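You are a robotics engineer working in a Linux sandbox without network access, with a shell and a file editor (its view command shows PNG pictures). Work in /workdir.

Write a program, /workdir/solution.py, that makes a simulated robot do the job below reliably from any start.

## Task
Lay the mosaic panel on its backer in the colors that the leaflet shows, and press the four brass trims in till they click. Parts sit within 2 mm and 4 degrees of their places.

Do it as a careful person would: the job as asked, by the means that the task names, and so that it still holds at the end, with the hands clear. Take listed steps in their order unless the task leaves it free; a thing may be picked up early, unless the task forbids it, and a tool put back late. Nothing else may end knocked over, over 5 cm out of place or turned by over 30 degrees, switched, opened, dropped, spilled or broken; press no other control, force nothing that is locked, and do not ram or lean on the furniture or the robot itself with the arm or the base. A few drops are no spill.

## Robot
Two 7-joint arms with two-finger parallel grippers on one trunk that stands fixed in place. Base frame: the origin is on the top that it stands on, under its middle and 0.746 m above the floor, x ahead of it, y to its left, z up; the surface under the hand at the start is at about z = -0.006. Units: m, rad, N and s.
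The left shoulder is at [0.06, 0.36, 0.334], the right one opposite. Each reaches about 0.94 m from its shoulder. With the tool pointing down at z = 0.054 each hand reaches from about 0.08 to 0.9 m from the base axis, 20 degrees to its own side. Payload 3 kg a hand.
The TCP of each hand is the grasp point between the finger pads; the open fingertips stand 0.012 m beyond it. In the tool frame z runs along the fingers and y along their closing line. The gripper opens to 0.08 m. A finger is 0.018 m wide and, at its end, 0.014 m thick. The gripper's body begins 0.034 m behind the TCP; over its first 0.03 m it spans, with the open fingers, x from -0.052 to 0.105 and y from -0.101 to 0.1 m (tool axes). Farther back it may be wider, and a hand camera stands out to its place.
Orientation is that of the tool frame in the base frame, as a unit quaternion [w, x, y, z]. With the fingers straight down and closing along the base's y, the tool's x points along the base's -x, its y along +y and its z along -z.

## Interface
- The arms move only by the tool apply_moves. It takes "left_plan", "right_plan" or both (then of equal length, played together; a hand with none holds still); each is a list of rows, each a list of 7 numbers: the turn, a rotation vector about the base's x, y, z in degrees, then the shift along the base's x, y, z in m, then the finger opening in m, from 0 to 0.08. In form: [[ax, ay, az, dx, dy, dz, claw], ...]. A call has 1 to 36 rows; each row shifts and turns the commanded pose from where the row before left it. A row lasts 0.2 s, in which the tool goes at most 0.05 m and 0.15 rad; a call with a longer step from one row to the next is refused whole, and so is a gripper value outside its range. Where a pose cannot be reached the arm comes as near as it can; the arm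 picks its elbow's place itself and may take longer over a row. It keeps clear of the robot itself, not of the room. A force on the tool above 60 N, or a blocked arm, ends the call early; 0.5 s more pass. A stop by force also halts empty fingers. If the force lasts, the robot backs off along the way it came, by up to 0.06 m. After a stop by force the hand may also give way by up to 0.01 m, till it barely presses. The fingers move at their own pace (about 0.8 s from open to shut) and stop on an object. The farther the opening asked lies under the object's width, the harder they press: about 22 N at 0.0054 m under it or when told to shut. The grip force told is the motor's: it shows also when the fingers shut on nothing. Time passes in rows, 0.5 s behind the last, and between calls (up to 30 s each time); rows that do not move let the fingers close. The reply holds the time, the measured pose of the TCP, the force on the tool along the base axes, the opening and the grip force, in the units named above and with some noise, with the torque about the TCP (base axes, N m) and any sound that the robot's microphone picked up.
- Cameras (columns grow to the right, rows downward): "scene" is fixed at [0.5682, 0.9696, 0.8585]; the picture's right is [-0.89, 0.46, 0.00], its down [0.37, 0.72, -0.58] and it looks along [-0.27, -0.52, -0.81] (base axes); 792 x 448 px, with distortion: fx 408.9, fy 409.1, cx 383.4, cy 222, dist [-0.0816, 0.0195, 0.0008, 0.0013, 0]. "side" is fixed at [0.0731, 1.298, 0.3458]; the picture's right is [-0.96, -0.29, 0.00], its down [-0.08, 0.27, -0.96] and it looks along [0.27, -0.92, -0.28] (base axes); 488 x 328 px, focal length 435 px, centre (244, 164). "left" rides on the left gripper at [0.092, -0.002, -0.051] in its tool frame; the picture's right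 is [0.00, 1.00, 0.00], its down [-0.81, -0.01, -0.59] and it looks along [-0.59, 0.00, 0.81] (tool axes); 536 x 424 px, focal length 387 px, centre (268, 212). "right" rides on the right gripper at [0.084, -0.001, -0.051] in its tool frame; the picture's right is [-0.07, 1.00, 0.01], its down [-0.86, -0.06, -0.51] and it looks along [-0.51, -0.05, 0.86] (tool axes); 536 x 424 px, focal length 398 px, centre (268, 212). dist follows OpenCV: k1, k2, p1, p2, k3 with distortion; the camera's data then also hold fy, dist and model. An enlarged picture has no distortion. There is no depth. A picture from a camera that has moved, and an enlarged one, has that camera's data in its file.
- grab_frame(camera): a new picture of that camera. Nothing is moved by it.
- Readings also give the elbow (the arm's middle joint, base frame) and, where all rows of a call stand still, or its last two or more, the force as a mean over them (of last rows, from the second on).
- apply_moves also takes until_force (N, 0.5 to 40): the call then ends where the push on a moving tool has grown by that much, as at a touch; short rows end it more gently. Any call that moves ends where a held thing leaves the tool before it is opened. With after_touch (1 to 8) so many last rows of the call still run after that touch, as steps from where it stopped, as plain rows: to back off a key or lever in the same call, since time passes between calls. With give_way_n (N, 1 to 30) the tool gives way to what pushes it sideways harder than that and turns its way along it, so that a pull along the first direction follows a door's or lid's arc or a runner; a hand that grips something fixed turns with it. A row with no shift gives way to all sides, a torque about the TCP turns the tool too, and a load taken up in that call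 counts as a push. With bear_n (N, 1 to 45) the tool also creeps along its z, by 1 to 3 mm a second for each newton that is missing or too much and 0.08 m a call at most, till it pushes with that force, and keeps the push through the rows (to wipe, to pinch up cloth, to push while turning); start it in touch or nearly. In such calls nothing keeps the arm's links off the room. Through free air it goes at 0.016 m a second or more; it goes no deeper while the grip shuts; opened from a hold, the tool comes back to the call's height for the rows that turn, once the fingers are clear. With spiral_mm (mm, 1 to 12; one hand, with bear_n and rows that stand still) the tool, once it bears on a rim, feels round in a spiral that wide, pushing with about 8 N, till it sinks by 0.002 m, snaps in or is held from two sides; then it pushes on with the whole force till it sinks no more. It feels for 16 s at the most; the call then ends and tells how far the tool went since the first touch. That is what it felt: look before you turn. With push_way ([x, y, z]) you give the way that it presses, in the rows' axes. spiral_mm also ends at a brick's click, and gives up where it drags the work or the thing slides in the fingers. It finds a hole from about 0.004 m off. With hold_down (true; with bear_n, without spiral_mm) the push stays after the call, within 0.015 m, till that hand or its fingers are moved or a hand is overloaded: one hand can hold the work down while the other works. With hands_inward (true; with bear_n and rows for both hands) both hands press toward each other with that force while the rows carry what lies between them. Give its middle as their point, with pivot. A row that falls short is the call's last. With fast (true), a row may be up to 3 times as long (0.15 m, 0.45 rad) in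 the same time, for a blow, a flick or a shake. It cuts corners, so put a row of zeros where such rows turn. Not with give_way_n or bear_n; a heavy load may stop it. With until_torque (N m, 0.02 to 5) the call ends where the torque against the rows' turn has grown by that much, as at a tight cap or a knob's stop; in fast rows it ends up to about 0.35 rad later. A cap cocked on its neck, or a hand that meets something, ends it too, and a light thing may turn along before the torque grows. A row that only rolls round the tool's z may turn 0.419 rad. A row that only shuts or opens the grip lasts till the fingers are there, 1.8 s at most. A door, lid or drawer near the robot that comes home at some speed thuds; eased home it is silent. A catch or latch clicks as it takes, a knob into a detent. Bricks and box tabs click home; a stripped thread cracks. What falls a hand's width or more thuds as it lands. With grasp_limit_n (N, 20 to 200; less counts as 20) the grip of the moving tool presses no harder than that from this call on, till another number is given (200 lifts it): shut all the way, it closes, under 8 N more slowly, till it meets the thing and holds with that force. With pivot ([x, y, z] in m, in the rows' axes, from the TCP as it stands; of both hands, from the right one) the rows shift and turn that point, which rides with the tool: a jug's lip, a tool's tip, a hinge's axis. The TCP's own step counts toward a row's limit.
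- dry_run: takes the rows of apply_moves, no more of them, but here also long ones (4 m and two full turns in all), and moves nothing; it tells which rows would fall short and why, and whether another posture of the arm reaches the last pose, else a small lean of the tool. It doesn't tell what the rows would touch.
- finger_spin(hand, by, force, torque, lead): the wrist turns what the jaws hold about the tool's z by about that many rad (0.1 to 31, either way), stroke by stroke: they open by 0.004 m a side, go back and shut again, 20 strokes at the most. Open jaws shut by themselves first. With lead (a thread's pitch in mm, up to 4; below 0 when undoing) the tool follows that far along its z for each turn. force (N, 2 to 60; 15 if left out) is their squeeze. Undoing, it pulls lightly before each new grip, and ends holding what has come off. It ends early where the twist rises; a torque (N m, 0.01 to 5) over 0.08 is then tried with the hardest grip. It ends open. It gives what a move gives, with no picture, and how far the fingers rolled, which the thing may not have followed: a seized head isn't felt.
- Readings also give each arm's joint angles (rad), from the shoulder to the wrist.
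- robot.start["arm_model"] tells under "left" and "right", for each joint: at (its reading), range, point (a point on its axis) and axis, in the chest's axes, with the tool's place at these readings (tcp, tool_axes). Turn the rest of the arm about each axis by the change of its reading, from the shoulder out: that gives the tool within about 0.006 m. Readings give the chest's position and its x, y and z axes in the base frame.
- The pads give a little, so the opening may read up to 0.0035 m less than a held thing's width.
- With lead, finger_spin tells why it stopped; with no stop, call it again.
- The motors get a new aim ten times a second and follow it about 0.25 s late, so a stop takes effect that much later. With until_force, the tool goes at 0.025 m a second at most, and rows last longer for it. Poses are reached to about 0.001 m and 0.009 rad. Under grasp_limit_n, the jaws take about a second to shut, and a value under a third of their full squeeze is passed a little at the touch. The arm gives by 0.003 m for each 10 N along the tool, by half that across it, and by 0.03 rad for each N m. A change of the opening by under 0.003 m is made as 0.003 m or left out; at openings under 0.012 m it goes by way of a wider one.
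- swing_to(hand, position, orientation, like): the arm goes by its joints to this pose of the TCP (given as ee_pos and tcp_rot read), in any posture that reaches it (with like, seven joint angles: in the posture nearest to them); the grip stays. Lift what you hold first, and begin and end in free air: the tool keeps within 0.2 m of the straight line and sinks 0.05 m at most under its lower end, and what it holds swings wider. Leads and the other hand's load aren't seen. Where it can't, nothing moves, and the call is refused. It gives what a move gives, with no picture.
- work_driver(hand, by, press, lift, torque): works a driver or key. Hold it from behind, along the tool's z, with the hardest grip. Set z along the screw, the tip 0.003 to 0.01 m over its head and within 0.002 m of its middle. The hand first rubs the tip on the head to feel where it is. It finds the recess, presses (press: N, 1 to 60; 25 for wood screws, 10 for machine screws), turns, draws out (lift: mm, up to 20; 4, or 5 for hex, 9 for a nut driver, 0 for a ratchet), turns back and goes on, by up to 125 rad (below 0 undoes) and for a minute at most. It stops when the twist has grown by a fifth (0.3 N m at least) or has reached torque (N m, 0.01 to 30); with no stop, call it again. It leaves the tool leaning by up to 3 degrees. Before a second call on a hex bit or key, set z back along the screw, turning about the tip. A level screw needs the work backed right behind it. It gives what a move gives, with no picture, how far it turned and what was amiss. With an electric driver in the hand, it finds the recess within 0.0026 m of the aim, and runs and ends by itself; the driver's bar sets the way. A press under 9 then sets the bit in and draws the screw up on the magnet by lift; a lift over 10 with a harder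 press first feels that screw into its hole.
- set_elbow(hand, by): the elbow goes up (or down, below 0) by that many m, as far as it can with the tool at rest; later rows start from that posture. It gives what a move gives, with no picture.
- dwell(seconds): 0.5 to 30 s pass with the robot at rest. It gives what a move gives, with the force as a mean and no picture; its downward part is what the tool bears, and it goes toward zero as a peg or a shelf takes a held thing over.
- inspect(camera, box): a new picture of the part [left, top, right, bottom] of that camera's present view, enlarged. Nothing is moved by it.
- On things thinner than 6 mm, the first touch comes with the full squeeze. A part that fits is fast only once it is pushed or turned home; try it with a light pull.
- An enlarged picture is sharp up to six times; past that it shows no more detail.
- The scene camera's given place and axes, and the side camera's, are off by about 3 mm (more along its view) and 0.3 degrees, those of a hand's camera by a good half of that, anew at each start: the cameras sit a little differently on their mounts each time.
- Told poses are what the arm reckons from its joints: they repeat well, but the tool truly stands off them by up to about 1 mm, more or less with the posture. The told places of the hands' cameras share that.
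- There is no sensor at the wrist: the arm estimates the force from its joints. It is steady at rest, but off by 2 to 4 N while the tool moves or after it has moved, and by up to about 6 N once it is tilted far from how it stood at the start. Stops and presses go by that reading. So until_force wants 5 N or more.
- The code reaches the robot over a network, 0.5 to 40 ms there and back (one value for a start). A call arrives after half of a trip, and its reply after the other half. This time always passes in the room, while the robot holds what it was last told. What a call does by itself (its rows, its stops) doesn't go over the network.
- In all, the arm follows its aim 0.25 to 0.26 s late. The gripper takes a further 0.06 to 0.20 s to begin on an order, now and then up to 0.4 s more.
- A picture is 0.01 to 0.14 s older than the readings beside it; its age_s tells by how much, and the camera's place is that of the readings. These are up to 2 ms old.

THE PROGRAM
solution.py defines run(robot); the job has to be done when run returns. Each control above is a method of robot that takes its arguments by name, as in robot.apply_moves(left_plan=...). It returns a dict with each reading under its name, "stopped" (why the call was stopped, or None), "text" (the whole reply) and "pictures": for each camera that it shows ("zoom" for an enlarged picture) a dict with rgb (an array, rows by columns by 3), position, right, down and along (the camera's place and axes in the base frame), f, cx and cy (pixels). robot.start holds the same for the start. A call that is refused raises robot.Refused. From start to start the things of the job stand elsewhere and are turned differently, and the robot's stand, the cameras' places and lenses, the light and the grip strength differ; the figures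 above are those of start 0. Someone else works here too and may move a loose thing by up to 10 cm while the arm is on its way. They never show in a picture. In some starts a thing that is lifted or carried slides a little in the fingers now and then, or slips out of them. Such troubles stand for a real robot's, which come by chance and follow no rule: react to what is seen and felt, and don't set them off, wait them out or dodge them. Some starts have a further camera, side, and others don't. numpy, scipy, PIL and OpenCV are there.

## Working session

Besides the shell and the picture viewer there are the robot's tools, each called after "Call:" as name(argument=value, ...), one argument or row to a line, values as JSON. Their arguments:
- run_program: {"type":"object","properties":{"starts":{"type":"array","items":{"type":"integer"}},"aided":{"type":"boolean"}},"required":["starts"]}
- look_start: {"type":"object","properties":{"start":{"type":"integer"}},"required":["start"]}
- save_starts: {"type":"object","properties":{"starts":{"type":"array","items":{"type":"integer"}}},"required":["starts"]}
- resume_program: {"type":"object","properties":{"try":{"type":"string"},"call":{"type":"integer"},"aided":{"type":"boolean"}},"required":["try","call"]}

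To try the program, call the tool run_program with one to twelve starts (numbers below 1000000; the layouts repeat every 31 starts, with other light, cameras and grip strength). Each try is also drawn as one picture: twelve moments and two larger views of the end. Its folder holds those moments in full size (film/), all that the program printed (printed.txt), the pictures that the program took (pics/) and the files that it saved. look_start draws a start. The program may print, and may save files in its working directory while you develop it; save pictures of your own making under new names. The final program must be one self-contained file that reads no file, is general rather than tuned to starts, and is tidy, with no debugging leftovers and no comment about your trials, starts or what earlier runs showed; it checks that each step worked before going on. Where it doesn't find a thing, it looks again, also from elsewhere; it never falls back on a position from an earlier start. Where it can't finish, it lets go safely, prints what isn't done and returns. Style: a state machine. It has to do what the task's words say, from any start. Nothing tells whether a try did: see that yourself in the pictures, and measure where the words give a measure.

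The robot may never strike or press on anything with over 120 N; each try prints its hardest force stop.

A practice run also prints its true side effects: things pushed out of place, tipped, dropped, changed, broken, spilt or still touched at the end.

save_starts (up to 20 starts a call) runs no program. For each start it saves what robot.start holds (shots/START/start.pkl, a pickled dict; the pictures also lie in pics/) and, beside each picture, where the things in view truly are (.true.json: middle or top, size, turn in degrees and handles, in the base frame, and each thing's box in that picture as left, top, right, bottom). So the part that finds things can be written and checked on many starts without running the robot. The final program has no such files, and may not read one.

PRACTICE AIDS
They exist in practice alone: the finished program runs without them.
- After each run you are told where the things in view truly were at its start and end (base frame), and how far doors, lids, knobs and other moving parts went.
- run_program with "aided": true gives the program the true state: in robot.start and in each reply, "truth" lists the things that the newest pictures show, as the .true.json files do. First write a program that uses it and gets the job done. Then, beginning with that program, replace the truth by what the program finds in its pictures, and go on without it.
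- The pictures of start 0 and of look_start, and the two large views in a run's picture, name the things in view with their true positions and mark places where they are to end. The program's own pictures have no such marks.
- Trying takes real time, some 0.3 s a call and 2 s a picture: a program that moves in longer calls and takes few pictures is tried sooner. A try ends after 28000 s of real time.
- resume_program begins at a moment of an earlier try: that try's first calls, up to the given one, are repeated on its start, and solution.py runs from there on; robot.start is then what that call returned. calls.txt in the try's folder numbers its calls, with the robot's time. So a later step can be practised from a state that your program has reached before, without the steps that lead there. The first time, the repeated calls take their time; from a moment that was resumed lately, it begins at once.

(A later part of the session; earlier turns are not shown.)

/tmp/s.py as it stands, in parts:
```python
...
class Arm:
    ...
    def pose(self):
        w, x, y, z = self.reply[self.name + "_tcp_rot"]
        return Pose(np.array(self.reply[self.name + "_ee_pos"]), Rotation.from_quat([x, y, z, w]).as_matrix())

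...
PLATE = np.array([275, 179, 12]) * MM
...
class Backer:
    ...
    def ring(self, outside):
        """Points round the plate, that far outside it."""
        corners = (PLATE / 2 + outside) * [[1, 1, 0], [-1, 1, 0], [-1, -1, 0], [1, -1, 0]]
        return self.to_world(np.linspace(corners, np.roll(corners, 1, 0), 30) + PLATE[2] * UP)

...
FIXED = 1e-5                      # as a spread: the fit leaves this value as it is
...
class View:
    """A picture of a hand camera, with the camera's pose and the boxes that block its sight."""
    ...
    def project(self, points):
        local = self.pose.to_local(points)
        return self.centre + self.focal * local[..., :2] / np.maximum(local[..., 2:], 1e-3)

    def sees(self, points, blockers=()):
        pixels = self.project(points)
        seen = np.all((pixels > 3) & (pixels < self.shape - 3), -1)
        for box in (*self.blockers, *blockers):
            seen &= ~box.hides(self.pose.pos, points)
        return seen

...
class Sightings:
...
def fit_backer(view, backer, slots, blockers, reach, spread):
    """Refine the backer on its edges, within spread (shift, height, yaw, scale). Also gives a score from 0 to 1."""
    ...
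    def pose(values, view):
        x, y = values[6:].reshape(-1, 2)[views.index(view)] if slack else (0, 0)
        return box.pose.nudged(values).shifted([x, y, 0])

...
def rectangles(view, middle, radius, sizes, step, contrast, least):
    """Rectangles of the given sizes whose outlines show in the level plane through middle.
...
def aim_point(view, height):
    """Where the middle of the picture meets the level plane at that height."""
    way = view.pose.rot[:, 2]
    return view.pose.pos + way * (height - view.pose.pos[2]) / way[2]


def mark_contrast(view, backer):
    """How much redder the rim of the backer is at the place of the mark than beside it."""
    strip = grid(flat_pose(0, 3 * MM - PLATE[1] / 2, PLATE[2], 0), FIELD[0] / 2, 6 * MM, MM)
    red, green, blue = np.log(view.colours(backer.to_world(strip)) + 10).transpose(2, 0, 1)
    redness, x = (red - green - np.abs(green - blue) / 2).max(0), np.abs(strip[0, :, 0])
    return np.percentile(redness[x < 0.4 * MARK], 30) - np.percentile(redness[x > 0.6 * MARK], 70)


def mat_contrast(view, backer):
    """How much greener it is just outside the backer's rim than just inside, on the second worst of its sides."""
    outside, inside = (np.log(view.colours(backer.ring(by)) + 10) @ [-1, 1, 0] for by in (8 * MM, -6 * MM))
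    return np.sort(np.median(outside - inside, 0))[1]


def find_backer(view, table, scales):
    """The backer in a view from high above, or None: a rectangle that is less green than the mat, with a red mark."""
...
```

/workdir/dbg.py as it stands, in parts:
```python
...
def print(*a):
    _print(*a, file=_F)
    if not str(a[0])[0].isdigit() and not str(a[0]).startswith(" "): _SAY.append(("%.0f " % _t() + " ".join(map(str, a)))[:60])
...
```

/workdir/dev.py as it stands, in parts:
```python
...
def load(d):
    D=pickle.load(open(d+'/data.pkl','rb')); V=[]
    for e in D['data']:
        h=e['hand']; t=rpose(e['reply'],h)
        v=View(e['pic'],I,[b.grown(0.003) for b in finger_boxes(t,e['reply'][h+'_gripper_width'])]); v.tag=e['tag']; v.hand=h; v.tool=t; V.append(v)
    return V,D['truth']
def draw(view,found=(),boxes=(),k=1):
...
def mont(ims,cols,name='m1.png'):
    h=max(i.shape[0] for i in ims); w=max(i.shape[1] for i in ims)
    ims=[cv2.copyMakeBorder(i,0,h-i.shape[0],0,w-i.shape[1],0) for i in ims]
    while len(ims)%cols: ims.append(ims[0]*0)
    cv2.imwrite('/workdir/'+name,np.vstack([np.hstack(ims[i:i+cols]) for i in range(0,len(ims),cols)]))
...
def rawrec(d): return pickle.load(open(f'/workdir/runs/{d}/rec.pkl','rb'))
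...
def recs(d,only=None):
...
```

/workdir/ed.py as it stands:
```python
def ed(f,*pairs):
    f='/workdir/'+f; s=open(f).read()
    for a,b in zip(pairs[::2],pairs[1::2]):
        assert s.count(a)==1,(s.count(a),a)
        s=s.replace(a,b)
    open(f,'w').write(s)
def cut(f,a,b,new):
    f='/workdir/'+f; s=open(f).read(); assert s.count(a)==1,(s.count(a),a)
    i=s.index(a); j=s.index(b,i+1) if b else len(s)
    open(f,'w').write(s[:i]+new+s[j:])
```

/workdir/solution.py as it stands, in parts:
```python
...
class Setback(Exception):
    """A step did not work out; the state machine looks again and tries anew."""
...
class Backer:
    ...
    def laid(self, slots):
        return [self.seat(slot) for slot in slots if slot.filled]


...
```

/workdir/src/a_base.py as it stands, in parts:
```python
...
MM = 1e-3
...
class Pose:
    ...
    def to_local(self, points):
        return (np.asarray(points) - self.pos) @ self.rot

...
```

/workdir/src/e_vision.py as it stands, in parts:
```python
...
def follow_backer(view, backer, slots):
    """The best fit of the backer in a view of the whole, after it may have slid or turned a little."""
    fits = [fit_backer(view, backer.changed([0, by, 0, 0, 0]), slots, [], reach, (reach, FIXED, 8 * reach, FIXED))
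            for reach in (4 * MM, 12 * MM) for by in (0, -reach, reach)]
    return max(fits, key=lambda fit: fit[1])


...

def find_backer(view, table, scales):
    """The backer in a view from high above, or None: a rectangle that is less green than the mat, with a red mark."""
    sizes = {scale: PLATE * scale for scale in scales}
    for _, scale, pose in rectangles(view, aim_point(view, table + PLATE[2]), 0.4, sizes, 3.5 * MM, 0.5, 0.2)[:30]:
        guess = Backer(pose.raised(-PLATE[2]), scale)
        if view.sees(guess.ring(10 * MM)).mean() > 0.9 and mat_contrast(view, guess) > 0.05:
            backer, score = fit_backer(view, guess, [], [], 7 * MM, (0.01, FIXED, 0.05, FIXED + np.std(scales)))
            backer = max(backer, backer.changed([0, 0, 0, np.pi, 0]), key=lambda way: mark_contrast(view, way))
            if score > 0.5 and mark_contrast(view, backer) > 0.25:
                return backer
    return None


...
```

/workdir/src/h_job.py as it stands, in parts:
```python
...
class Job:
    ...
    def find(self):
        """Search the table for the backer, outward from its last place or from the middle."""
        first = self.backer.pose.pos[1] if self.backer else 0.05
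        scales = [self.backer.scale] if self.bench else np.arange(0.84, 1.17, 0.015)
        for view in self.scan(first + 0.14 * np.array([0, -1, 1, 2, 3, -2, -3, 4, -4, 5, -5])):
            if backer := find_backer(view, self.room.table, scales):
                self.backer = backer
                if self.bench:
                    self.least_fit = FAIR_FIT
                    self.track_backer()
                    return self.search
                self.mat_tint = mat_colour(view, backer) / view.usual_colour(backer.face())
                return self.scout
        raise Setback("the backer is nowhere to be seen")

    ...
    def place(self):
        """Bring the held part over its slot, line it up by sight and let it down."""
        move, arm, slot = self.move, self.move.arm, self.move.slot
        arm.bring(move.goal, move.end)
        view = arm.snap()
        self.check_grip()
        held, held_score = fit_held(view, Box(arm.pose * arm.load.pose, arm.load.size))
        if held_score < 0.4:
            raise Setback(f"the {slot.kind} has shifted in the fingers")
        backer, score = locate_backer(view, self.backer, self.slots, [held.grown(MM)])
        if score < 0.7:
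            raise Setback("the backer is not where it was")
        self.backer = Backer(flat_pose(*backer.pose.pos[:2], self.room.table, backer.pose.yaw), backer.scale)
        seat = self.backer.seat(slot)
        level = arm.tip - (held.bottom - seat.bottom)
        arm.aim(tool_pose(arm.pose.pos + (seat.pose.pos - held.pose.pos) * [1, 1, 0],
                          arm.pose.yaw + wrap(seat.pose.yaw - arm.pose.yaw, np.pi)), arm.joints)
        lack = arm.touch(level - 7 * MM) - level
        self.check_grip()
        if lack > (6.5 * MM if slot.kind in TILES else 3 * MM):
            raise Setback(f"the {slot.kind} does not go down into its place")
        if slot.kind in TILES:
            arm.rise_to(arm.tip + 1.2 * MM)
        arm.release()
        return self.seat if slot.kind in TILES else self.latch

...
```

```bash
cd /workdir && cat > t71.py <<'E'
from dev import *
import os
out=[]
for d in sorted(glob.glob('runs/03[4-9]_*')+glob.glob('runs/041_*')):
    if not os.path.exists(d+'/rec.pkl'): continue
    R=rawrec(d[5:]); idx=[n for n,e in enumerate(R) if e['state']=='survey' and sum(e['filled'])>=8][-12:]
    for v in recs(R,idx) if idx else []:
        if v.sees(v.backer.ring(0.01)).mean()>0.92: out.append((d[5:],R[v.n]))
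pickle.dump(out,open('o71.pkl','wb')); print(len(out))
E
python t71.py; cat > t72.py <<'E'
from dev import *
ims=[]
for d,e in pickle.load(open('o71.pkl','rb')):
    v=recs([e])[0]; B=v.backer
    b=find_backer(v,B.pose.pos[2],[B.scale])
    if b and np.linalg.norm(b.pose.pos-B.pose.pos)<0.004: print(d[4:],sum(e['filled']),'ok',end='; '); continue
    rs=rectangles(v,aim_point(v,B.pose.pos[2]+PLATE[2]),0.4,{1:PLATE*B.scale},3.5*MM,0.5,0.2)[:30]
    f,s=fit_backer(v,B,[],[],7*MM,(0.01,FIXED,0.05,FIXED))
    print('\n',d,sum(e['filled']),b and (b.pose.pos-B.pose.pos),[(i,round(r[0],2),(B.pose.to_local(r[2].pos)[:2]/MM).round()) for i,r in enumerate(rs) if np.linalg.norm((r[2].pos-B.pose.pos)[:2])<0.02],'mat %.2f fit %.2f mark %.2f'%(mat_contrast(v,B),s,mark_contrast(v,f)))
    ims.append(draw(v))
if ims: mont(ims[:3],3)
E
python t72.py
```

```text
11
start11 15 ok; start12 15 ok; start12 15 ok; start14 18 ok; 
 037_start17 18 None [(0, 0.51, array([-1.,  1.]))] mat 0.21 fit 0.32 mark 0.62

 037_start17 18 None [(0, 0.52, array([-1., -0.]))] mat 0.26 fit 0.50 mark 0.58
start18 18 ok; 
 041_start18 18 None [(0, 0.6, array([-5.,  1.]))] mat 0.12 fit 0.60 mark 0.56

 041_start18 18 None [(0, 0.52, array([-1.,  2.]))] mat 0.22 fit 0.51 mark 0.59
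start39 11 ok; start40 13 ok; 
```

```bash
cd /workdir && cat > /tmp/e1.py <<'E'
from ed import *
ed('src/e_vision.py','def find_backer(view, table, scales):','def find_backer(view, table, scales, slots):',
'''            if score > 0.5 and mark''','''            if backer.laid(slots):
                backer, score = follow_backer(view, backer, slots)
            if score > 0.5 and mark''')
ed('src/h_job.py','find_backer(view, self.room.table, scales)','find_backer(view, self.room.table, scales, self.slots)',
'''        if score < 0.7:
            raise Setback("the backer is not''','''        if score < 0.7 - 0.03 * min(self.setbacks, 4):
            raise Setback("the backer is not''')
E
PYTHONPATH=. python /tmp/e1.py; sed -i 's/find_backer(v,B.pose.pos\[2\],\[B.scale\])/find_backer(v,B.pose.pos[2],[B.scale],v.slots)/' t72.py; python t72.py; echo; cat src/*.py > solution.py; python -c "import solution"; awk 'length>120' solution.py | wc -l; grep -n "pickle\|open(\|truth" solution.py; tail -5 solution.py; grep -n -B3 -A1 "^# ----" solution.py | head -40; cat mock.py | head -30
```

```text
start11 15 ok; start12 15 ok; start12 15 ok; start14 18 ok; start17 18 ok; start17 18 ok; start18 18 ok; 
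 041_start18 18 None [(0, 0.6, array([-5.,  1.]))] mat 0.12 fit 0.60 mark 0.56
start18 18 ok; start39 11 ok; start40 13 ok; 
0
            print("The mosaic is laid and all four trims have clicked.")


def run(robot):
    Job(robot).run()
22-HANDS = ("left", "right")
23-
24-
25:# --------------------------------------------------------------------------
26-# Geometry
27:# --------------------------------------------------------------------------
28-
--
151-        return (enter < leave) & (enter < 1) & (leave > 0)
152-
153-
154:# --------------------------------------------------------------------------
155-# The arms
156:# --------------------------------------------------------------------------
157-
--
600-        self.set_fingers(self.width + 2 * PLAY + MM)
601-
602-
603:# --------------------------------------------------------------------------
604-# The kit. These are its proportions; its scale is measured on the backer.
605-# The backer's frame lies under its middle: x runs along the rows, y away from the red mark.
606:# --------------------------------------------------------------------------
607-
--
726-    return np.array(lines)
727-
728-
729:# --------------------------------------------------------------------------
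730-# Vision
731:# --------------------------------------------------------------------------
732-
--
1314-    return [rows for corners in brass_frames(view.rgb) if (rows := read_figure(view.rgb, corners))]
1315-
1316-
1317:# --------------------------------------------------------------------------
1318-# Planning: which part goes in next, and what has to be moved for it
1319:# --------------------------------------------------------------------------
1320-
from dev import *
class Mock:
    class Refused(Exception): pass
    def __init__(s,i):
        s.start=Stub(i).start; s.r=dict(s.start); s.m={a.name:a.model for a in arms(i)}
    def put(s,h,q):
        p=s.m[h].pose_at(q); x,y,z,w=Rotation.from_matrix(p.rot).as_quat(); s.r=dict(s.r)
        s.r.update({h+'_joint angles':q,h+'_ee_pos':p.pos,h+'_tcp_rot':[w,x,y,z],'stopped':None}); return s.r
    def swing_to(s,hand,like,**k): return s.put(hand,np.array(like))
    def apply_moves(s,**k):
        h='left' if 'left_plan' in k else 'right'; q=np.array(s.r[h+'_joint angles'])
        for r in k[h+'_plan']:
            p=s.m[h].pose_at(q); g=p.pos+r[3:6]; g[2]=max(g[2],0.01); q=s.m[h].solve(g,turn(np.radians(r[:3]))@p.rot,q)[0][0]
        return s.put(h,q)
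    def grab_frame(s,camera,**k): return dict(pictures={camera:s.start['pictures'][camera],'zoom':s.start['pictures'][camera]})
    inspect=grab_frame
if __name__=='__main__':
    exec(open(sys.argv[1]).read()); import os; os.chdir('/tmp'); run(Mock(int(sys.argv[2])))
```

```bash
cd /workdir && cat src/*.py > solution.py && python -c "import solution" && wc -l solution.py && md5sum solution.py
```

```text
2184 solution.py
25bd52083be821ffaf0fbd2c6e24f1e9  solution.py
```

Call:
run_program(
  starts=[21,22,23,24,25,26,27,28,29,30],
  aided=false,
)

```text
start 21: the program ran to its end; ended at 1322 s after 930 calls; force stops 0; side effects: none; picture: runs/042_start21/film.png
truly, at the start (base frame, m): ribbed backer middle [0.344, 0.336, 0.0], turned -91.0 degrees; long white tile middle [0.359, 0.538, -0.003], turned -89.0 degrees; short black tile middle [0.173, 0.125, -0.003], turned -112.0 degrees; medium brown tile middle [0.254, 0.678, -0.003], turned -81.0 degrees; medium green tile middle [0.189, 0.018, -0.003], turned -11.0 degrees; long brown tile middle [0.422, 0.541, -0.003], turned -80.0 degrees; short white tile middle [0.293, 0.73, -0.003], turned 90.0 degrees; short brown tile middle [0.238, 0.131, -0.003], turned -122.0 degrees; medium white tile middle [0.144, 0.685, -0.003], turned -92.0 degrees; long black tile middle [0.338, 0.66, -0.003], turned 88.0 degrees; long green tile middle [0.386, 0.686, -0.003], turned -98.0 degrees; medium black tile middle [0.329, 0.078, -0.003], turned 71.0 degrees; short brown tile middle [0.298, 0.145, -0.003], turned -106.0 degrees; medium brown tile middle [0.263, 0.567, -0.003], turned 94.0 degrees; short green tile middle [0.409, 0.078, -0.003], turned -82.0 degrees; long white tile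 middle [0.31, 0.544, -0.003], turned -89.0 degrees
truly, at the end (base frame, m): ribbed backer middle [0.32, 0.339, 0.0], turned -91.0 degrees; long white tile middle [0.376, 0.402, 0.009], turned -91.0 degrees; short black tile middle [0.374, 0.325, 0.009], turned -91.0 degrees; medium brown tile middle [0.373, 0.261, 0.009], turned -91.0 degrees; medium green tile middle [0.349, 0.415, 0.009], turned 89.0 degrees; long brown tile middle [0.348, 0.326, 0.009], turned -91.0 degrees; short white tile middle [0.346, 0.248, 0.009], turned 89.0 degrees; short brown tile middle [0.292, 0.25, 0.009], turned -91.0 degrees; medium white tile middle [0.321, 0.364, 0.009], turned 89.0 degrees; long black tile middle [0.319, 0.274, 0.009], turned 89.0 degrees; long green tile middle [0.295, 0.404, 0.009], turned 89.0 degrees; medium black tile middle [0.293, 0.315, 0.009], turned 89.0 degrees; short brown tile middle [0.323, 0.428, 0.009], turned -91.0 degrees; medium brown tile middle [0.268, 0.417, 0.009], turned 89.0 degrees; short green tile middle [0.267, 0.352, 0.009], turned -91.0 degrees; long white tile middle [0.265, 0.275, 0.009], turned -91.0 degrees
drag: there is no free way for the arm
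drag: there is no free way for the arm
pick: the medium tile is not held as it should be
seat: the fingers felt nothing under them
place: stopped (left hand): the held thing left the tool; the commanded pose is now the measured one
The mosaic is laid and all four trims have clicked.

start 22: the program ran to its end; ended at 1213 s after 806 calls; force stops 0; side effects: none; picture: runs/042_start22/film.png
truly, at the start (base frame, m): ribbed backer middle [0.377, -0.098, -0.002], turned -86.0 degrees; long white tile middle [0.389, -0.327, -0.005], turned -97.0 degrees; short black tile middle [0.441, -0.28, -0.005], turned 80.0 degrees; medium brown tile middle [0.327, 0.247, -0.005], turned 115.0 degrees; medium green tile middle [0.245, 0.107, -0.005], turned -108.0 degrees; long brown tile middle [0.436, 0.241, -0.005], turned 88.0 degrees; short white tile middle [0.263, 0.266, -0.005], turned -94.0 degrees; short brown tile middle [0.307, -0.318, -0.005], turned -81.0 degrees; medium white tile middle [0.169, 0.232, -0.005], turned -60.0 degrees; long black tile middle [0.43, 0.125, -0.005], turned -81.0 degrees; long green tile middle [0.39, 0.115, -0.005], turned 101.0 degrees; medium black tile middle [0.382, 0.238, -0.005], turned -72.0 degrees; short brown tile middle [0.138, -0.224, -0.005], turned -82.0 degrees; medium brown tile middle [0.34, 0.101, -0.005], turned 81.0 degrees; short green tile middle [0.25, -0.343, -0.005], turned 96.0 degrees; long white tile middle [0.173, 0.111, -0.005], turned -111.0 degrees
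truly, at the end (base frame, m): ribbed backer middle [0.368, -0.1, -0.002], turned -88.0 degrees; long white tile middle [0.419, -0.032, 0.007], turned -87.0 degrees; short black tile middle [0.423, -0.111, 0.007], turned 92.0 degrees; medium brown tile middle [0.31, -0.025, 0.007], turned 93.0 degrees; medium green tile middle [0.392, -0.021, 0.007], turned -88.0 degrees; long brown tile middle [0.395, -0.112, 0.007], turned 92.0 degrees; short white tile middle [0.398, -0.188, 0.007], turned -88.0 degrees; short brown tile middle [0.364, -0.01, 0.007], turned -87.0 degrees; medium white tile middle [0.367, -0.075, 0.007], turned -88.0 degrees; long black tile middle [0.37, -0.165, 0.007], turned -88.0 degrees; long green tile middle [0.338, -0.037, 0.007], turned 93.0 degrees; medium black tile middle [0.342, -0.127, 0.007], turned -88.0 degrees; short brown tile middle [0.344, -0.191, 0.007], turned -88.0 degrees; medium brown tile middle [0.425, -0.175, 0.007], turned 92.0 degrees; short green tile middle [0.312, -0.09, 0.007], turned 92.0 degrees; long white tile middle [0.316, -0.167, 0.007], turned -88.0 degrees
pick: the medium tile is not held as it should be
The mosaic is laid and all four trims have clicked.

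start 23: the program ran to its end; ended at 1416 s after 943 calls; force stops 0; side effects: none; picture: runs/042_start23/film.png
truly, at the start (base frame, m): ribbed backer middle [0.357, -0.001, -0.001], turned -89.0 degrees; long white tile middle [0.276, -0.307, -0.004], turned 17.0 degrees; short black tile middle [0.312, -0.179, -0.004], turned -68.0 degrees; medium brown tile middle [0.417, 0.35, -0.004], turned 63.0 degrees; medium green tile middle [0.157, -0.186, -0.004], turned 74.0 degrees; long brown tile middle [0.448, 0.229, -0.004], turned -86.0 degrees; short white tile middle [0.369, -0.177, -0.004], turned -74.0 degrees; short brown tile middle [0.272, -0.208, -0.004], turned -92.0 degrees; medium white tile middle [0.216, 0.226, -0.004], turned -94.0 degrees; long black tile middle [0.132, 0.211, -0.004], turned -106.0 degrees; long green tile middle [0.325, 0.383, -0.004], turned 86.0 degrees; medium black tile middle [0.205, 0.348, -0.004], turned 109.0 degrees; short brown tile middle [0.284, 0.357, -0.004], turned -89.0 degrees; medium brown tile middle [0.36, 0.343, -0.004], turned -94.0 degrees; short green tile middle [0.419, -0.193, -0.004], turned -63.0 degrees; long white tile middle [0.274, 0.233, -0.004], turned -88.0 degrees
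truly, at the end (base frame, m): ribbed backer middle [0.346, 0.002, -0.001], turned -88.0 degrees; long white tile middle [0.295, -0.062, 0.008], turned 92.0 degrees; short black tile middle [0.398, -0.009, 0.008], turned -88.0 degrees; medium brown tile middle [0.399, -0.071, 0.008], turned 92.0 degrees; medium green tile middle [0.369, 0.076, 0.008], turned 92.0 degrees; long brown tile middle [0.372, -0.009, 0.008], turned -88.0 degrees; short white tile middle [0.374, -0.083, 0.008], turned -88.0 degrees; short brown tile middle [0.342, 0.087, 0.008], turned -88.0 degrees; medium white tile middle [0.345, 0.025, 0.008], turned -88.0 degrees; long black tile middle [0.347, -0.06, 0.008], turned -88.0 degrees; long green tile middle [0.317, 0.062, 0.008], turned 92.0 degrees; medium black tile middle [0.32, -0.023, 0.008], turned 92.0 degrees; short brown tile middle [0.322, -0.085, 0.008], turned -88.0 degrees; medium brown tile middle [0.291, 0.073, 0.008], turned -88.0 degrees; short green tile middle [0.293, 0.011, 0.008], turned -88.0 degrees; long white tile middle [0.395, 0.065, 0.008], turned -88.0 degrees
pick: the long trim is not held as it should be
place: the short trim does not go down into its place
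place: the long trim does not go down into its place
The mosaic is laid and all four trims have clicked.

start 24: the program ran to its end; ended at 1386 s after 875 calls; force stops 0; side effects: none; picture: runs/042_start24/film.png
truly, at the start (base frame, m): ribbed backer middle [0.342, -0.122, 0.008], turned -92.0 degrees; long white tile middle [0.271, 0.112, 0.005], turned 93.0 degrees; short black tile middle [0.297, -0.32, 0.005], turned -87.0 degrees; medium brown tile middle [0.283, 0.238, 0.005], turned -94.0 degrees; medium green tile middle [0.423, 0.242, 0.005], turned -83.0 degrees; long brown tile middle [0.373, 0.098, 0.005], turned 99.0 degrees; short white tile middle [0.368, -0.318, 0.005], turned -107.0 degrees; short brown tile middle [0.214, -0.309, 0.005], turned -59.0 degrees; medium white tile middle [0.368, 0.25, 0.005], turned 81.0 degrees; long black tile middle [0.319, 0.095, 0.005], turned 89.0 degrees; long green tile middle [0.187, 0.11, 0.005], turned -79.0 degrees; medium black tile middle [0.422, -0.331, 0.005], turned -90.0 degrees; short brown tile middle [0.083, -0.233, 0.005], turned -120.0 degrees; medium brown tile middle [0.328, 0.252, 0.005], turned -98.0 degrees; short green tile middle [0.083, 0.121, 0.005], turned 109.0 degrees; long white tile middle [0.427, 0.104, 0.005], turned 87.0 degrees
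truly, at the end (base frame, m): ribbed backer middle [0.329, -0.125, 0.008], turned -95.0 degrees; long white tile middle [0.393, -0.062, 0.018], turned 85.0 degrees; short black tile middle [0.386, -0.144, 0.018], turned -95.0 degrees; medium brown tile middle [0.38, -0.211, 0.018], turned -95.0 degrees; medium green tile middle [0.365, -0.047, 0.018], turned -95.0 degrees; long brown tile middle [0.357, -0.141, 0.018], turned 85.0 degrees; short white tile middle [0.35, -0.222, 0.018], turned -95.0 degrees; short brown tile middle [0.338, -0.031, 0.018], turned 85.0 degrees; medium white tile middle [0.332, -0.099, 0.018], turned 85.0 degrees; long black tile middle [0.323, -0.193, 0.018], turned 85.0 degrees; long green tile middle [0.307, -0.055, 0.018], turned -95.0 degrees; medium black tile middle [0.299, -0.149, 0.018], turned -95.0 degrees; short brown tile middle [0.293, -0.217, 0.018], turned -95.0 degrees; medium brown tile middle [0.28, -0.04, 0.018], turned -95.0 degrees; short green tile middle [0.273, -0.108, 0.018], turned -95.0 degrees; long white tile middle [0.267, -0.188, 0.018], turned 85.0 degrees
pick: the brass long trim is not where it was
The mosaic is laid and all four trims have clicked.

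start 25: the program ran to its end; ended at 1619 s after 1038 calls; force stops 0; side effects: none; picture: runs/042_start25/film.png
truly, at the start (base frame, m): ribbed backer middle [0.349, -0.109, 0.007], turned -98.0 degrees; long white tile middle [0.184, 0.143, 0.004], turned -83.0 degrees; short black tile middle [0.095, -0.175, 0.004], turned -64.0 degrees; medium brown tile middle [0.182, 0.254, 0.004], turned -88.0 degrees; medium green tile middle [0.361, 0.108, 0.004], turned 70.0 degrees; long brown tile middle [0.447, 0.27, 0.004], turned 59.0 degrees; short white tile middle [0.286, -0.328, 0.004], turned -96.0 degrees; short brown tile middle [0.358, -0.297, 0.004], turned -79.0 degrees; medium white tile middle [0.262, 0.273, 0.004], turned -118.0 degrees; long black tile middle [0.332, 0.281, 0.004], turned -79.0 degrees; long green tile middle [0.252, 0.165, 0.004], turned -93.0 degrees; medium black tile middle [0.42, 0.117, 0.004], turned -117.0 degrees; short brown tile middle [0.229, -0.341, 0.004], turned -94.0 degrees; medium brown tile middle [0.304, -0.392, 0.004], turned 168.0 degrees; short green tile middle [0.405, -0.299, 0.004], turned -78.0 degrees; long white tile middle [0.306, 0.114, 0.004], turned -92.0 degrees
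truly, at the end (base frame, m): ribbed backer middle [0.336, -0.112, 0.007], turned -99.0 degrees; long white tile middle [0.272, -0.168, 0.017], turned 81.0 degrees; short black tile middle [0.388, -0.133, 0.017], turned 80.0 degrees; medium brown tile middle [0.295, -0.027, 0.017], turned -99.0 degrees; medium green tile middle [0.375, -0.04, 0.017], turned 81.0 degrees; long brown tile middle [0.361, -0.129, 0.017], turned 81.0 degrees; short white tile middle [0.349, -0.205, 0.017], turned -99.0 degrees; short brown tile middle [0.351, -0.023, 0.017], turned -99.0 degrees; medium white tile middle [0.34, -0.087, 0.017], turned -99.0 degrees; long black tile middle [0.326, -0.176, 0.017], turned -99.0 degrees; long green tile middle [0.32, -0.044, 0.017], turned -99.0 degrees; medium black tile middle [0.305, -0.133, 0.017], turned -99.0 degrees; short brown tile middle [0.295, -0.197, 0.017], turned -99.0 degrees; medium brown tile middle [0.378, -0.197, 0.017], turned -99.0 degrees; short green tile middle [0.284, -0.091, 0.017], turned -99.0 degrees; long white tile middle [0.4, -0.057, 0.017], turned -99.0 degrees
pick: the long tile is not held as it should be
place: stopped (right hand): the held thing left the tool; the commanded pose is now the measured one
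pick: the short tile is not held as it should be
pick: the long tile is not held as it should be
pick: the long tile is not held as it should be
seat: the fingers felt nothing under them
The mosaic is laid and all four trims have clicked.

start 26: the program ran to its end; ended at 1386 s after 922 calls; force stops 0; side effects: none; picture: runs/042_start26/film.png
truly, at the start (base frame, m): ribbed backer middle [0.374, -0.044, 0.006], turned -86.0 degrees; long white tile middle [0.347, 0.186, 0.003], turned -76.0 degrees; short black tile middle [0.475, -0.245, 0.003], turned 104.0 degrees; medium brown tile middle [0.226, 0.346, 0.003], turned -67.0 degrees; medium green tile middle [0.358, -0.269, 0.003], turned -72.0 degrees; long brown tile middle [0.41, 0.191, 0.003], turned 97.0 degrees; short white tile middle [0.09, 0.197, 0.003], turned 76.0 degrees; short brown tile middle [0.303, -0.268, 0.003], turned -74.0 degrees; medium white tile middle [0.432, 0.294, 0.003], turned -101.0 degrees; long black tile middle [0.197, 0.187, 0.003], turned 96.0 degrees; long green tile middle [0.253, 0.173, 0.003], turned -82.0 degrees; medium black tile middle [0.35, 0.294, 0.003], turned -77.0 degrees; short brown tile middle [0.19, -0.262, 0.003], turned -73.0 degrees; medium brown tile middle [0.283, 0.345, 0.003], turned -88.0 degrees; short green tile middle [0.396, -0.232, 0.003], turned -83.0 degrees; long white tile middle [0.296, 0.19, 0.003], turned -77.0 degrees
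truly, at the end (base frame, m): ribbed backer middle [0.363, -0.045, 0.006], turned -83.0 degrees; long white tile middle [0.316, -0.119, 0.016], turned -83.0 degrees; short black tile middle [0.421, -0.051, 0.016], turned 97.0 degrees; medium brown tile middle [0.297, 0.027, 0.016], turned -83.0 degrees; medium green tile middle [0.38, 0.038, 0.016], turned -83.0 degrees; long brown tile middle [0.393, -0.054, 0.016], turned 97.0 degrees; short white tile middle [0.403, -0.133, 0.016], turned 97.0 degrees; short brown tile middle [0.351, 0.048, 0.016], turned -82.0 degrees; medium white tile middle [0.36, -0.019, 0.016], turned -83.0 degrees; long black tile middle [0.372, -0.111, 0.016], turned 97.0 degrees; long green tile middle [0.326, 0.018, 0.016], turned -83.0 degrees; medium black tile middle [0.339, -0.074, 0.016], turned -83.0 degrees; short brown tile middle [0.347, -0.14, 0.016], turned -83.0 degrees; medium brown tile middle [0.429, -0.117, 0.016], turned -83.0 degrees; short green tile middle [0.306, -0.04, 0.016], turned -83.0 degrees; long white tile middle [0.41, 0.029, 0.016], turned -82.0 degrees
pick: something lies under the fingers
place: stopped (left hand): the held thing left the tool; the commanded pose is now the measured one
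place: stopped (left hand): the held thing left the tool; the commanded pose is now the measured one
pick: the short trim is not held as it should be
The mosaic is laid and all four trims have clicked.

start 27: the program ran to its end; ended at 1501 s after 959 calls; force stops 0; side effects: none; picture: runs/042_start27/film.png
truly, at the start (base frame, m): ribbed backer middle [0.375, 0.1, 0.006], turned -87.0 degrees; long white tile middle [0.223, 0.285, 0.003], turned -52.0 degrees; short black tile middle [0.312, 0.478, 0.003], turned -59.0 degrees; medium brown tile middle [0.359, 0.44, 0.003], turned -94.0 degrees; medium green tile middle [0.486, 0.413, 0.003], turned -85.0 degrees; long brown tile middle [0.39, 0.322, 0.003], turned -93.0 degrees; short white tile middle [0.216, 0.449, 0.003], turned -73.0 degrees; short brown tile middle [0.406, -0.135, 0.003], turned -56.0 degrees; medium white tile middle [0.353, -0.157, 0.003], turned -89.0 degrees; long black tile middle [0.462, 0.307, 0.003], turned -101.0 degrees; long green tile middle [0.404, 0.469, 0.003], turned 95.0 degrees; medium black tile middle [0.291, 0.319, 0.003], turned 91.0 degrees; short brown tile middle [0.096, 0.01, 0.003], turned -96.0 degrees; medium brown tile middle [0.32, -0.098, 0.003], turned -120.0 degrees; short green tile middle [0.263, -0.114, 0.003], turned -99.0 degrees; long white tile middle [0.34, 0.31, 0.003], turned -106.0 degrees
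truly, at the end (base frame, m): ribbed backer middle [0.342, 0.101, 0.006], turned -90.0 degrees; long white tile middle [0.223, 0.285, 0.003], turned -52.0 degrees; short black tile middle [0.394, 0.089, 0.014], turned -90.0 degrees; medium brown tile middle [0.359, 0.44, 0.003], turned -94.0 degrees; medium green tile middle [0.368, 0.176, 0.014], turned -90.0 degrees; long brown tile middle [0.369, 0.089, 0.014], turned -90.0 degrees; short white tile middle [0.369, 0.014, 0.014], turned 90.0 degrees; short brown tile middle [0.342, 0.189, 0.014], turned -90.0 degrees; medium white tile middle [0.342, 0.126, 0.014], turned -90.0 degrees; long black tile middle [0.342, 0.038, 0.014], turned -89.0 degrees; long green tile middle [0.316, 0.164, 0.014], turned 90.0 degrees; medium black tile middle [0.316, 0.077, 0.014], turned 90.0 degrees; short brown tile middle [0.096, 0.01, 0.003], turned -96.0 degrees; medium brown tile middle [0.395, 0.027, 0.014], turned -90.0 degrees; short green tile middle [0.263, -0.114, 0.003], turned -99.0 degrees; long white tile middle [0.395, 0.165, 0.014], turned -90.0 degrees
place: stopped (left hand): the held thing left the tool; the commanded pose is now the measured one
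place: stopped (left hand): the held thing left the tool; the commanded pose is now the measured one
choose: there is no room to get at the next part or its place
choose: there is no room to get at the next part or its place
choose: there is no room to get at the next part or its place
choose: there is no room to get at the next part or its place
choose: there is no room to get at the next part or its place
choose: there is no room to get at the next part or its place
choose: there is no room to get at the next part or its place
choose: there is no room to get at the next part or its place
choose: there is no room to get at the next part or its place
choose: there is no room to get at the next part or its place
choose: there is no room to get at the next part or its place
choose: there is no room to get at the next part or its place
choose: there is no room to get at the next part or its place
choose: there is no room to get at the next part or its place
Not done: brown short tile of step 5, brown medium tile of step 6, green short tile of step 6, white long tile of step 6, brass short trim of step 7, brass short trim of step 7, brass long trim of step 8, brass long trim of step 8

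start 28: the program ran to its end; ended at 1469 s after 985 calls; force stops 0; side effects: none; picture: runs/042_start28/film.png
truly, at the start (base frame, m): ribbed backer middle [0.371, -0.062, 0.003], turned -90.0 degrees; long white tile middle [0.359, 0.141, 0.0], turned -94.0 degrees; short black tile middle [0.44, -0.294, 0.0], turned -100.0 degrees; medium brown tile middle [0.185, 0.274, 0.0], turned 114.0 degrees; medium green tile middle [0.315, 0.171, 0.0], turned 90.0 degrees; long brown tile middle [0.376, 0.313, 0.0], turned 75.0 degrees; short white tile middle [0.279, -0.259, 0.0], turned 107.0 degrees; short brown tile middle [0.255, 0.289, 0.0], turned 99.0 degrees; medium white tile middle [0.39, -0.306, 0.0], turned 105.0 degrees; long black tile middle [0.429, 0.137, 0.0], turned -89.0 degrees; long green tile middle [0.152, 0.139, 0.0], turned -103.0 degrees; medium black tile middle [0.27, -0.415, 0.0], turned 9.0 degrees; short brown tile middle [0.129, -0.235, 0.0], turned -105.0 degrees; medium brown tile middle [0.417, 0.261, 0.0], turned -136.0 degrees; short green tile middle [0.315, -0.244, 0.0], turned -72.0 degrees; long white tile middle [0.326, 0.279, 0.0], turned 79.0 degrees
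truly, at the end (base frame, m): ribbed backer middle [0.321, -0.058, 0.003], turned -91.0 degrees; long white tile middle [0.374, 0.003, 0.011], turned -91.0 degrees; short black tile middle [0.373, -0.071, 0.011], turned -91.0 degrees; medium brown tile middle [0.271, 0.017, 0.011], turned 89.0 degrees; medium green tile middle [0.348, 0.016, 0.011], turned 89.0 degrees; long brown tile middle [0.347, -0.07, 0.011], turned 89.0 degrees; short white tile middle [0.346, -0.144, 0.011], turned 89.0 degrees; short brown tile middle [0.323, 0.028, 0.011], turned 89.0 degrees; medium white tile middle [0.321, -0.033, 0.011], turned 89.0 degrees; long black tile middle [0.321, -0.119, 0.011], turned -91.0 degrees; long green tile middle [0.296, 0.004, 0.011], turned -91.0 degrees; medium black tile middle [0.295, -0.081, 0.011], turned 89.0 degrees; short brown tile middle [0.294, -0.143, 0.011], turned -91.0 degrees; medium brown tile middle [0.372, -0.132, 0.011], turned -91.0 degrees; short green tile middle [0.269, -0.045, 0.011], turned -91.0 degrees; long white tile middle [0.269, -0.119, 0.011], turned 89.0 degrees
gauge: the backer was not seen well enough to gauge the camera
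pick: the medium tile is not held as it should be
tip_over: stopped (right hand): the held thing left the tool; the commanded pose is now the measured one
seat: the fingers felt nothing under them
place: stopped (right hand): the held thing left the tool; the commanded pose is now the measured one
The mosaic is laid and all four trims have clicked.

start 29: the program ran to its end; ended at 1342 s after 919 calls; force stops 0; side effects: none; picture: runs/042_start29/film.png
truly, at the start (base frame, m): ribbed backer middle [0.37, 0.019, 0.0], turned -91.0 degrees; long white tile middle [0.114, 0.208, -0.003], turned -92.0 degrees; short black tile middle [0.38, -0.205, -0.003], turned -107.0 degrees; medium brown tile middle [0.42, 0.357, -0.003], turned -89.0 degrees; medium green tile middle [0.425, -0.192, -0.003], turned 80.0 degrees; long brown tile middle [0.446, 0.249, -0.003], turned -63.0 degrees; short white tile middle [0.271, -0.164, -0.003], turned -86.0 degrees; short brown tile middle [0.095, -0.075, -0.003], turned -132.0 degrees; medium white tile middle [0.277, 0.369, -0.003], turned -95.0 degrees; long black tile middle [0.249, 0.245, -0.003], turned 109.0 degrees; long green tile middle [0.377, 0.229, -0.003], turned 95.0 degrees; medium black tile middle [0.208, 0.357, -0.003], turned -73.0 degrees; short brown tile middle [0.313, -0.208, -0.003], turned -96.0 degrees; medium brown tile middle [0.317, 0.228, -0.003], turned 81.0 degrees; short green tile middle [0.471, 0.406, -0.003], turned 84.0 degrees; long white tile middle [0.339, 0.41, -0.003], turned 97.0 degrees
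truly, at the end (base frame, m): ribbed backer middle [0.367, 0.021, 0.0], turned -91.0 degrees; long white tile middle [0.312, -0.044, 0.009], turned -91.0 degrees; short black tile middle [0.423, 0.007, 0.009], turned -91.0 degrees; medium brown tile middle [0.313, 0.1, 0.009], turned -91.0 degrees; medium green tile middle [0.396, 0.099, 0.009], turned 89.0 degrees; long brown tile middle [0.395, 0.007, 0.009], turned -91.0 degrees; short white tile middle [0.394, -0.071, 0.009], turned -90.0 degrees; short brown tile middle [0.338, -0.07, 0.009], turned -91.0 degrees; medium white tile middle [0.368, 0.047, 0.009], turned -91.0 degrees; long black tile middle [0.366, -0.045, 0.009], turned 89.0 degrees; long green tile middle [0.34, 0.087, 0.009], turned 89.0 degrees; medium black tile middle [0.339, -0.004, 0.009], turned -91.0 degrees; short brown tile middle [0.369, 0.113, 0.009], turned -91.0 degrees; medium brown tile middle [0.422, -0.058, 0.009], turned 89.0 degrees; short green tile middle [0.312, 0.034, 0.009], turned 89.0 degrees; long white tile middle [0.424, 0.086, 0.009], turned 89.0 degrees
pick: stopped (left hand): the arm was blocked (arm near the robot's body); the commanded pose is now the measured one
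place: stopped (left hand): the held thing left the tool; the commanded pose is now the measured one
pick: the long tile is not held as it should be
pick: the long trim is not held as it should be
The mosaic is laid and all four trims have clicked.

start 30: the program ran to its end; ended at 1106 s after 764 calls; force stops 0; side effects: none; picture: runs/042_start30/film.png
truly, at the start (base frame, m): ribbed backer middle [0.376, -0.088, 0.003], turned -88.0 degrees; long white tile middle [0.38, 0.15, -0.001], turned -96.0 degrees; short black tile middle [0.282, -0.293, -0.001], turned 94.0 degrees; medium brown tile middle [0.248, 0.299, -0.001], turned -82.0 degrees; medium green tile middle [0.204, 0.258, -0.001], turned -82.0 degrees; long brown tile middle [0.157, 0.141, -0.001], turned -78.0 degrees; short white tile middle [0.377, -0.302, -0.001], turned -88.0 degrees; short brown tile middle [0.327, -0.29, -0.001], turned 92.0 degrees; medium white tile middle [0.435, 0.252, -0.001], turned -83.0 degrees; long black tile middle [0.426, 0.137, -0.001], turned -95.0 degrees; long green tile middle [0.217, 0.139, -0.001], turned -97.0 degrees; medium black tile middle [0.357, 0.254, -0.001], turned -102.0 degrees; short brown tile middle [0.144, -0.179, -0.001], turned -55.0 degrees; medium brown tile middle [0.276, 0.173, -0.001], turned -91.0 degrees; short green tile middle [0.429, -0.309, -0.001], turned -86.0 degrees; long white tile middle [0.321, 0.135, -0.001], turned -104.0 degrees
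truly, at the end (base frame, m): ribbed backer middle [0.364, -0.092, 0.003], turned -89.0 degrees; long white tile middle [0.419, -0.022, 0.012], turned -88.0 degrees; short black tile middle [0.422, -0.104, 0.012], turned 91.0 degrees; medium brown tile middle [0.304, -0.011, 0.012], turned -88.0 degrees; medium green tile middle [0.39, -0.01, 0.012], turned -88.0 degrees; long brown tile middle [0.392, -0.104, 0.012], turned -89.0 degrees; short white tile middle [0.394, -0.186, 0.012], turned -89.0 degrees; short brown tile middle [0.361, 0.003, 0.012], turned 92.0 degrees; medium white tile middle [0.363, -0.065, 0.012], turned -88.0 degrees; long black tile middle [0.365, -0.16, 0.012], turned -89.0 degrees; long green tile middle [0.333, -0.024, 0.012], turned -88.0 degrees; medium black tile middle [0.336, -0.12, 0.012], turned -89.0 degrees; short brown tile middle [0.337, -0.188, 0.012], turned 91.0 degrees; medium brown tile middle [0.423, -0.172, 0.012], turned -89.0 degrees; short green tile middle [0.305, -0.081, 0.012], turned -89.0 degrees; long white tile middle [0.308, -0.162, 0.012], turned -89.0 degrees
drag: the fingers felt nothing under them
The mosaic is laid and all four trims have clicked.
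```

```bash
cd /workdir && cp solution.py good_042.py; ls runs/042_start27; ls runs/042_start27/pics | tail -4; cat > endm.py <<'E'
import sys,glob,cv2,numpy as np
ims=[]
for d in sorted(glob.glob(f'runs/{sys.argv[1]}_*'),key=lambda d:int(d.split('start')[1])):
    f=sorted(glob.glob(d+'/pics/*.png')+glob.glob(d+'/pics/*.jpg'),key=lambda f:int(f.split('/')[-1].split('_')[0]))[-2]
    im=cv2.resize(cv2.imread(f)[:340,50:490],None,fx=.8,fy=.8,interpolation=cv2.INTER_AREA); cv2.putText(im,d.split('start')[1],(5,22),0,.8,(0,255,255),2); ims.append(im)
c=4
while len(ims)%c: ims.append(ims[0]*0)
cv2.imwrite('m1.png',np.vstack([np.hstack(ims[i:i+c]) for i in range(0,len(ims),c)]))
E
python endm.py 042; tail -3 runs/042_start28/calls.txt | cut -c1-200
```

```text
calls.txt
film
film.png
pics
printed.txt
solution.py
991_left.json
991_left.png
997_right.json
997_right.png
977 1464.6 s swing_to
978 1467.3 s swing_to
979 1469.4 s swing_to
```

View /workdir/m1.png

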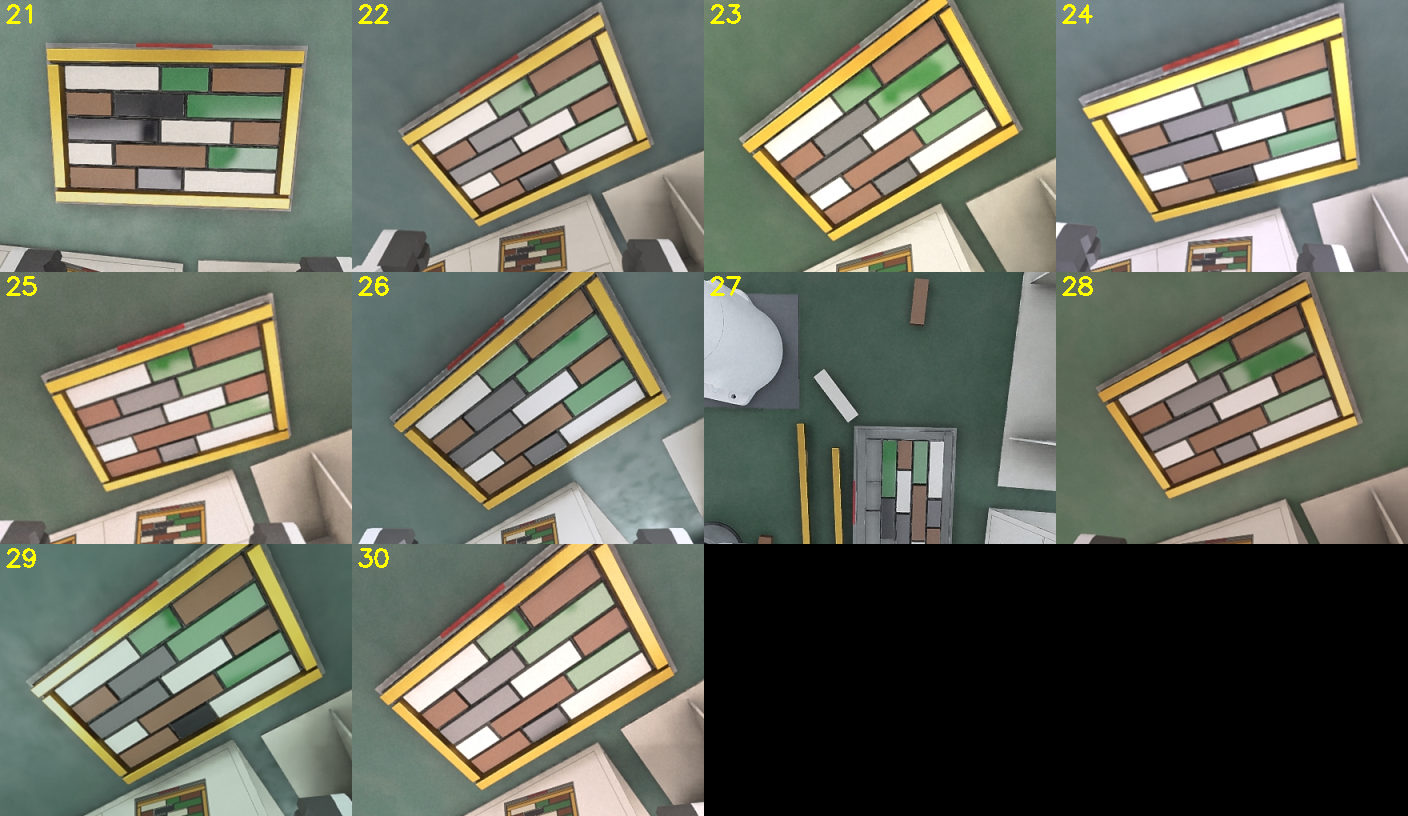

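```bash
cd /workdir && cat > t73.py <<'E'
from dev import *
import json
fs=sorted(glob.glob('runs/042_start27/pics/*.png'),key=lambda f:int(f.split('/')[-1].split('_')[0]))
def vw(f):
    j=json.load(open(f[:-3]+'json')); return j
print(vw(fs[10]))
E
python t73.py
```

```text
{'position': [0.3456, -0.1981, 0.3947], 'right': [-0.6457, 0.7631, -0.0276], 'down': [0.6338, 0.5557, 0.5381], 'along': [0.4259, 0.33, -0.8424], 'f': 377.3, 'cx': 268.0, 'cy': 212.0, 'age_s': 0.025}
```

Call:
save_starts(
  starts=[21,22,23,24,25,26,27,28,29,30,58,89,120,151,60,91,122],
)

```text
shots/21: start.pkl, pics/000_scene.true.json, pics/000_right.true.json, pics/000_left.true.json, pics/000_side.true.json
shots/22: start.pkl, pics/000_scene.true.json, pics/000_right.true.json, pics/000_left.true.json, pics/000_side.true.json
shots/23: start.pkl, pics/000_scene.true.json, pics/000_right.true.json, pics/000_left.true.json, pics/000_side.true.json
shots/24: start.pkl, pics/000_scene.true.json, pics/000_right.true.json, pics/000_left.true.json, pics/000_side.true.json
shots/25: start.pkl, pics/000_scene.true.json, pics/000_right.true.json, pics/000_left.true.json, pics/000_side.true.json
shots/26: start.pkl, pics/000_scene.true.json, pics/000_right.true.json, pics/000_left.true.json, pics/000_side.true.json
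shots/27: start.pkl, pics/000_scene.true.json, pics/000_right.true.json, pics/000_left.true.json, pics/000_side.true.json
shots/28: start.pkl, pics/000_scene.true.json, pics/000_right.true.json, pics/000_left.true.json, pics/000_side.true.json
shots/29: start.pkl, pics/000_scene.true.json, pics/000_right.true.json, pics/000_left.true.json, pics/000_side.true.json
shots/30: start.pkl, pics/000_scene.true.json, pics/000_right.true.json, pics/000_left.true.json, pics/000_side.true.json
shots/58: start.pkl, pics/000_scene.true.json, pics/000_right.true.json, pics/000_left.true.json, pics/000_side.true.json
shots/89: start.pkl, pics/000_scene.true.json, pics/000_right.true.json, pics/000_left.true.json, pics/000_side.true.json
shots/120: start.pkl, pics/000_scene.true.json, pics/000_right.true.json, pics/000_left.true.json, pics/000_side.true.json
shots/151: start.pkl, pics/000_scene.true.json, pics/000_right.true.json, pics/000_left.true.json, pics/000_side.true.json
shots/60: start.pkl, pics/000_scene.true.json, pics/000_right.true.json, pics/000_left.true.json, pics/000_side.true.json
shots/91: start.pkl, pics/000_scene.true.json, pics/000_right.true.json, pics/000_left.true.json, pics/000_side.true.json
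shots/122: start.pkl, pics/000_scene.true.json, pics/000_right.true.json, pics/000_left.true.json, pics/000_side.true.json
```

```bash
cd /workdir && cat > t73.py <<'E'
from dev import *
import json
for i in (27,58,89,120,151,29,60,91,122):
    T={}
    for f in glob.glob(f'shots/{i}/pics/*.true.json'):
        j=json.load(open(f)); j=j if isinstance(j,list) else j.get('things',j)
        for t in j:
            c=t.get('centre') or t.get('middle') or t.get('top'); T[t['name'],tuple(c)]=t
    print(i,[(k,t.get('yaw',t.get('turn'))) for k,t in T.items() if 'tile' in k[0] and k[1][0]<0.15])
fs=sorted(glob.glob('runs/042_start27/pics/*.png'),key=lambda f:int(f.split('/')[-1].split('_')[0]))
ims=[]
for f in fs[::-1]:
    j=json.load(open(f[:-3]+'json'))
    if 'scene' in f or 'side' in f: continue
    v=View(dict(j,rgb=cv2.imread(f)[:,:,::-1]),I,[])
    p=v.project(np.array([0.08,0.01,0]))
    if np.all(p>70) and np.all(p<v.shape-70):
        x,y=p.astype(int); ims.append(cv2.resize(draw(v)[y-70:y+70,x-70:x+70],None,fx=2.5,fy=2.5,interpolation=cv2.INTER_CUBIC))
    if len(ims)==2: break
ims.append(cv2.imread('shots/27/pics/000_side.png'))
mont(ims,3)
E
python t73.py
```

```text
27 [(('short brown tile', (0.096, 0.01, 0.003)), -96.0)]
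58 [(('short brown tile', (0.096, 0.01, 0.003)), -96.0)]
89 [(('short brown tile', (0.096, 0.01, 0.003)), -96.0)]
120 [(('short brown tile', (0.096, 0.01, 0.003)), -96.0)]
151 [(('short brown tile', (0.096, 0.01, 0.003)), -96.0)]
29 [(('long white tile', (0.114, 0.208, -0.003)), -92.0), (('short brown tile', (0.095, -0.075, -0.003)), -132.0)]
60 [(('long white tile', (0.114, 0.208, -0.003)), -92.0), (('short brown tile', (0.095, -0.075, -0.003)), -132.0)]
91 [(('long white tile', (0.114, 0.208, -0.003)), -92.0), (('short brown tile', (0.095, -0.075, -0.003)), -132.0)]
122 [(('long white tile', (0.114, 0.208, -0.003)), -92.0), (('short brown tile', (0.095, -0.075, -0.003)), -132.0)]
```

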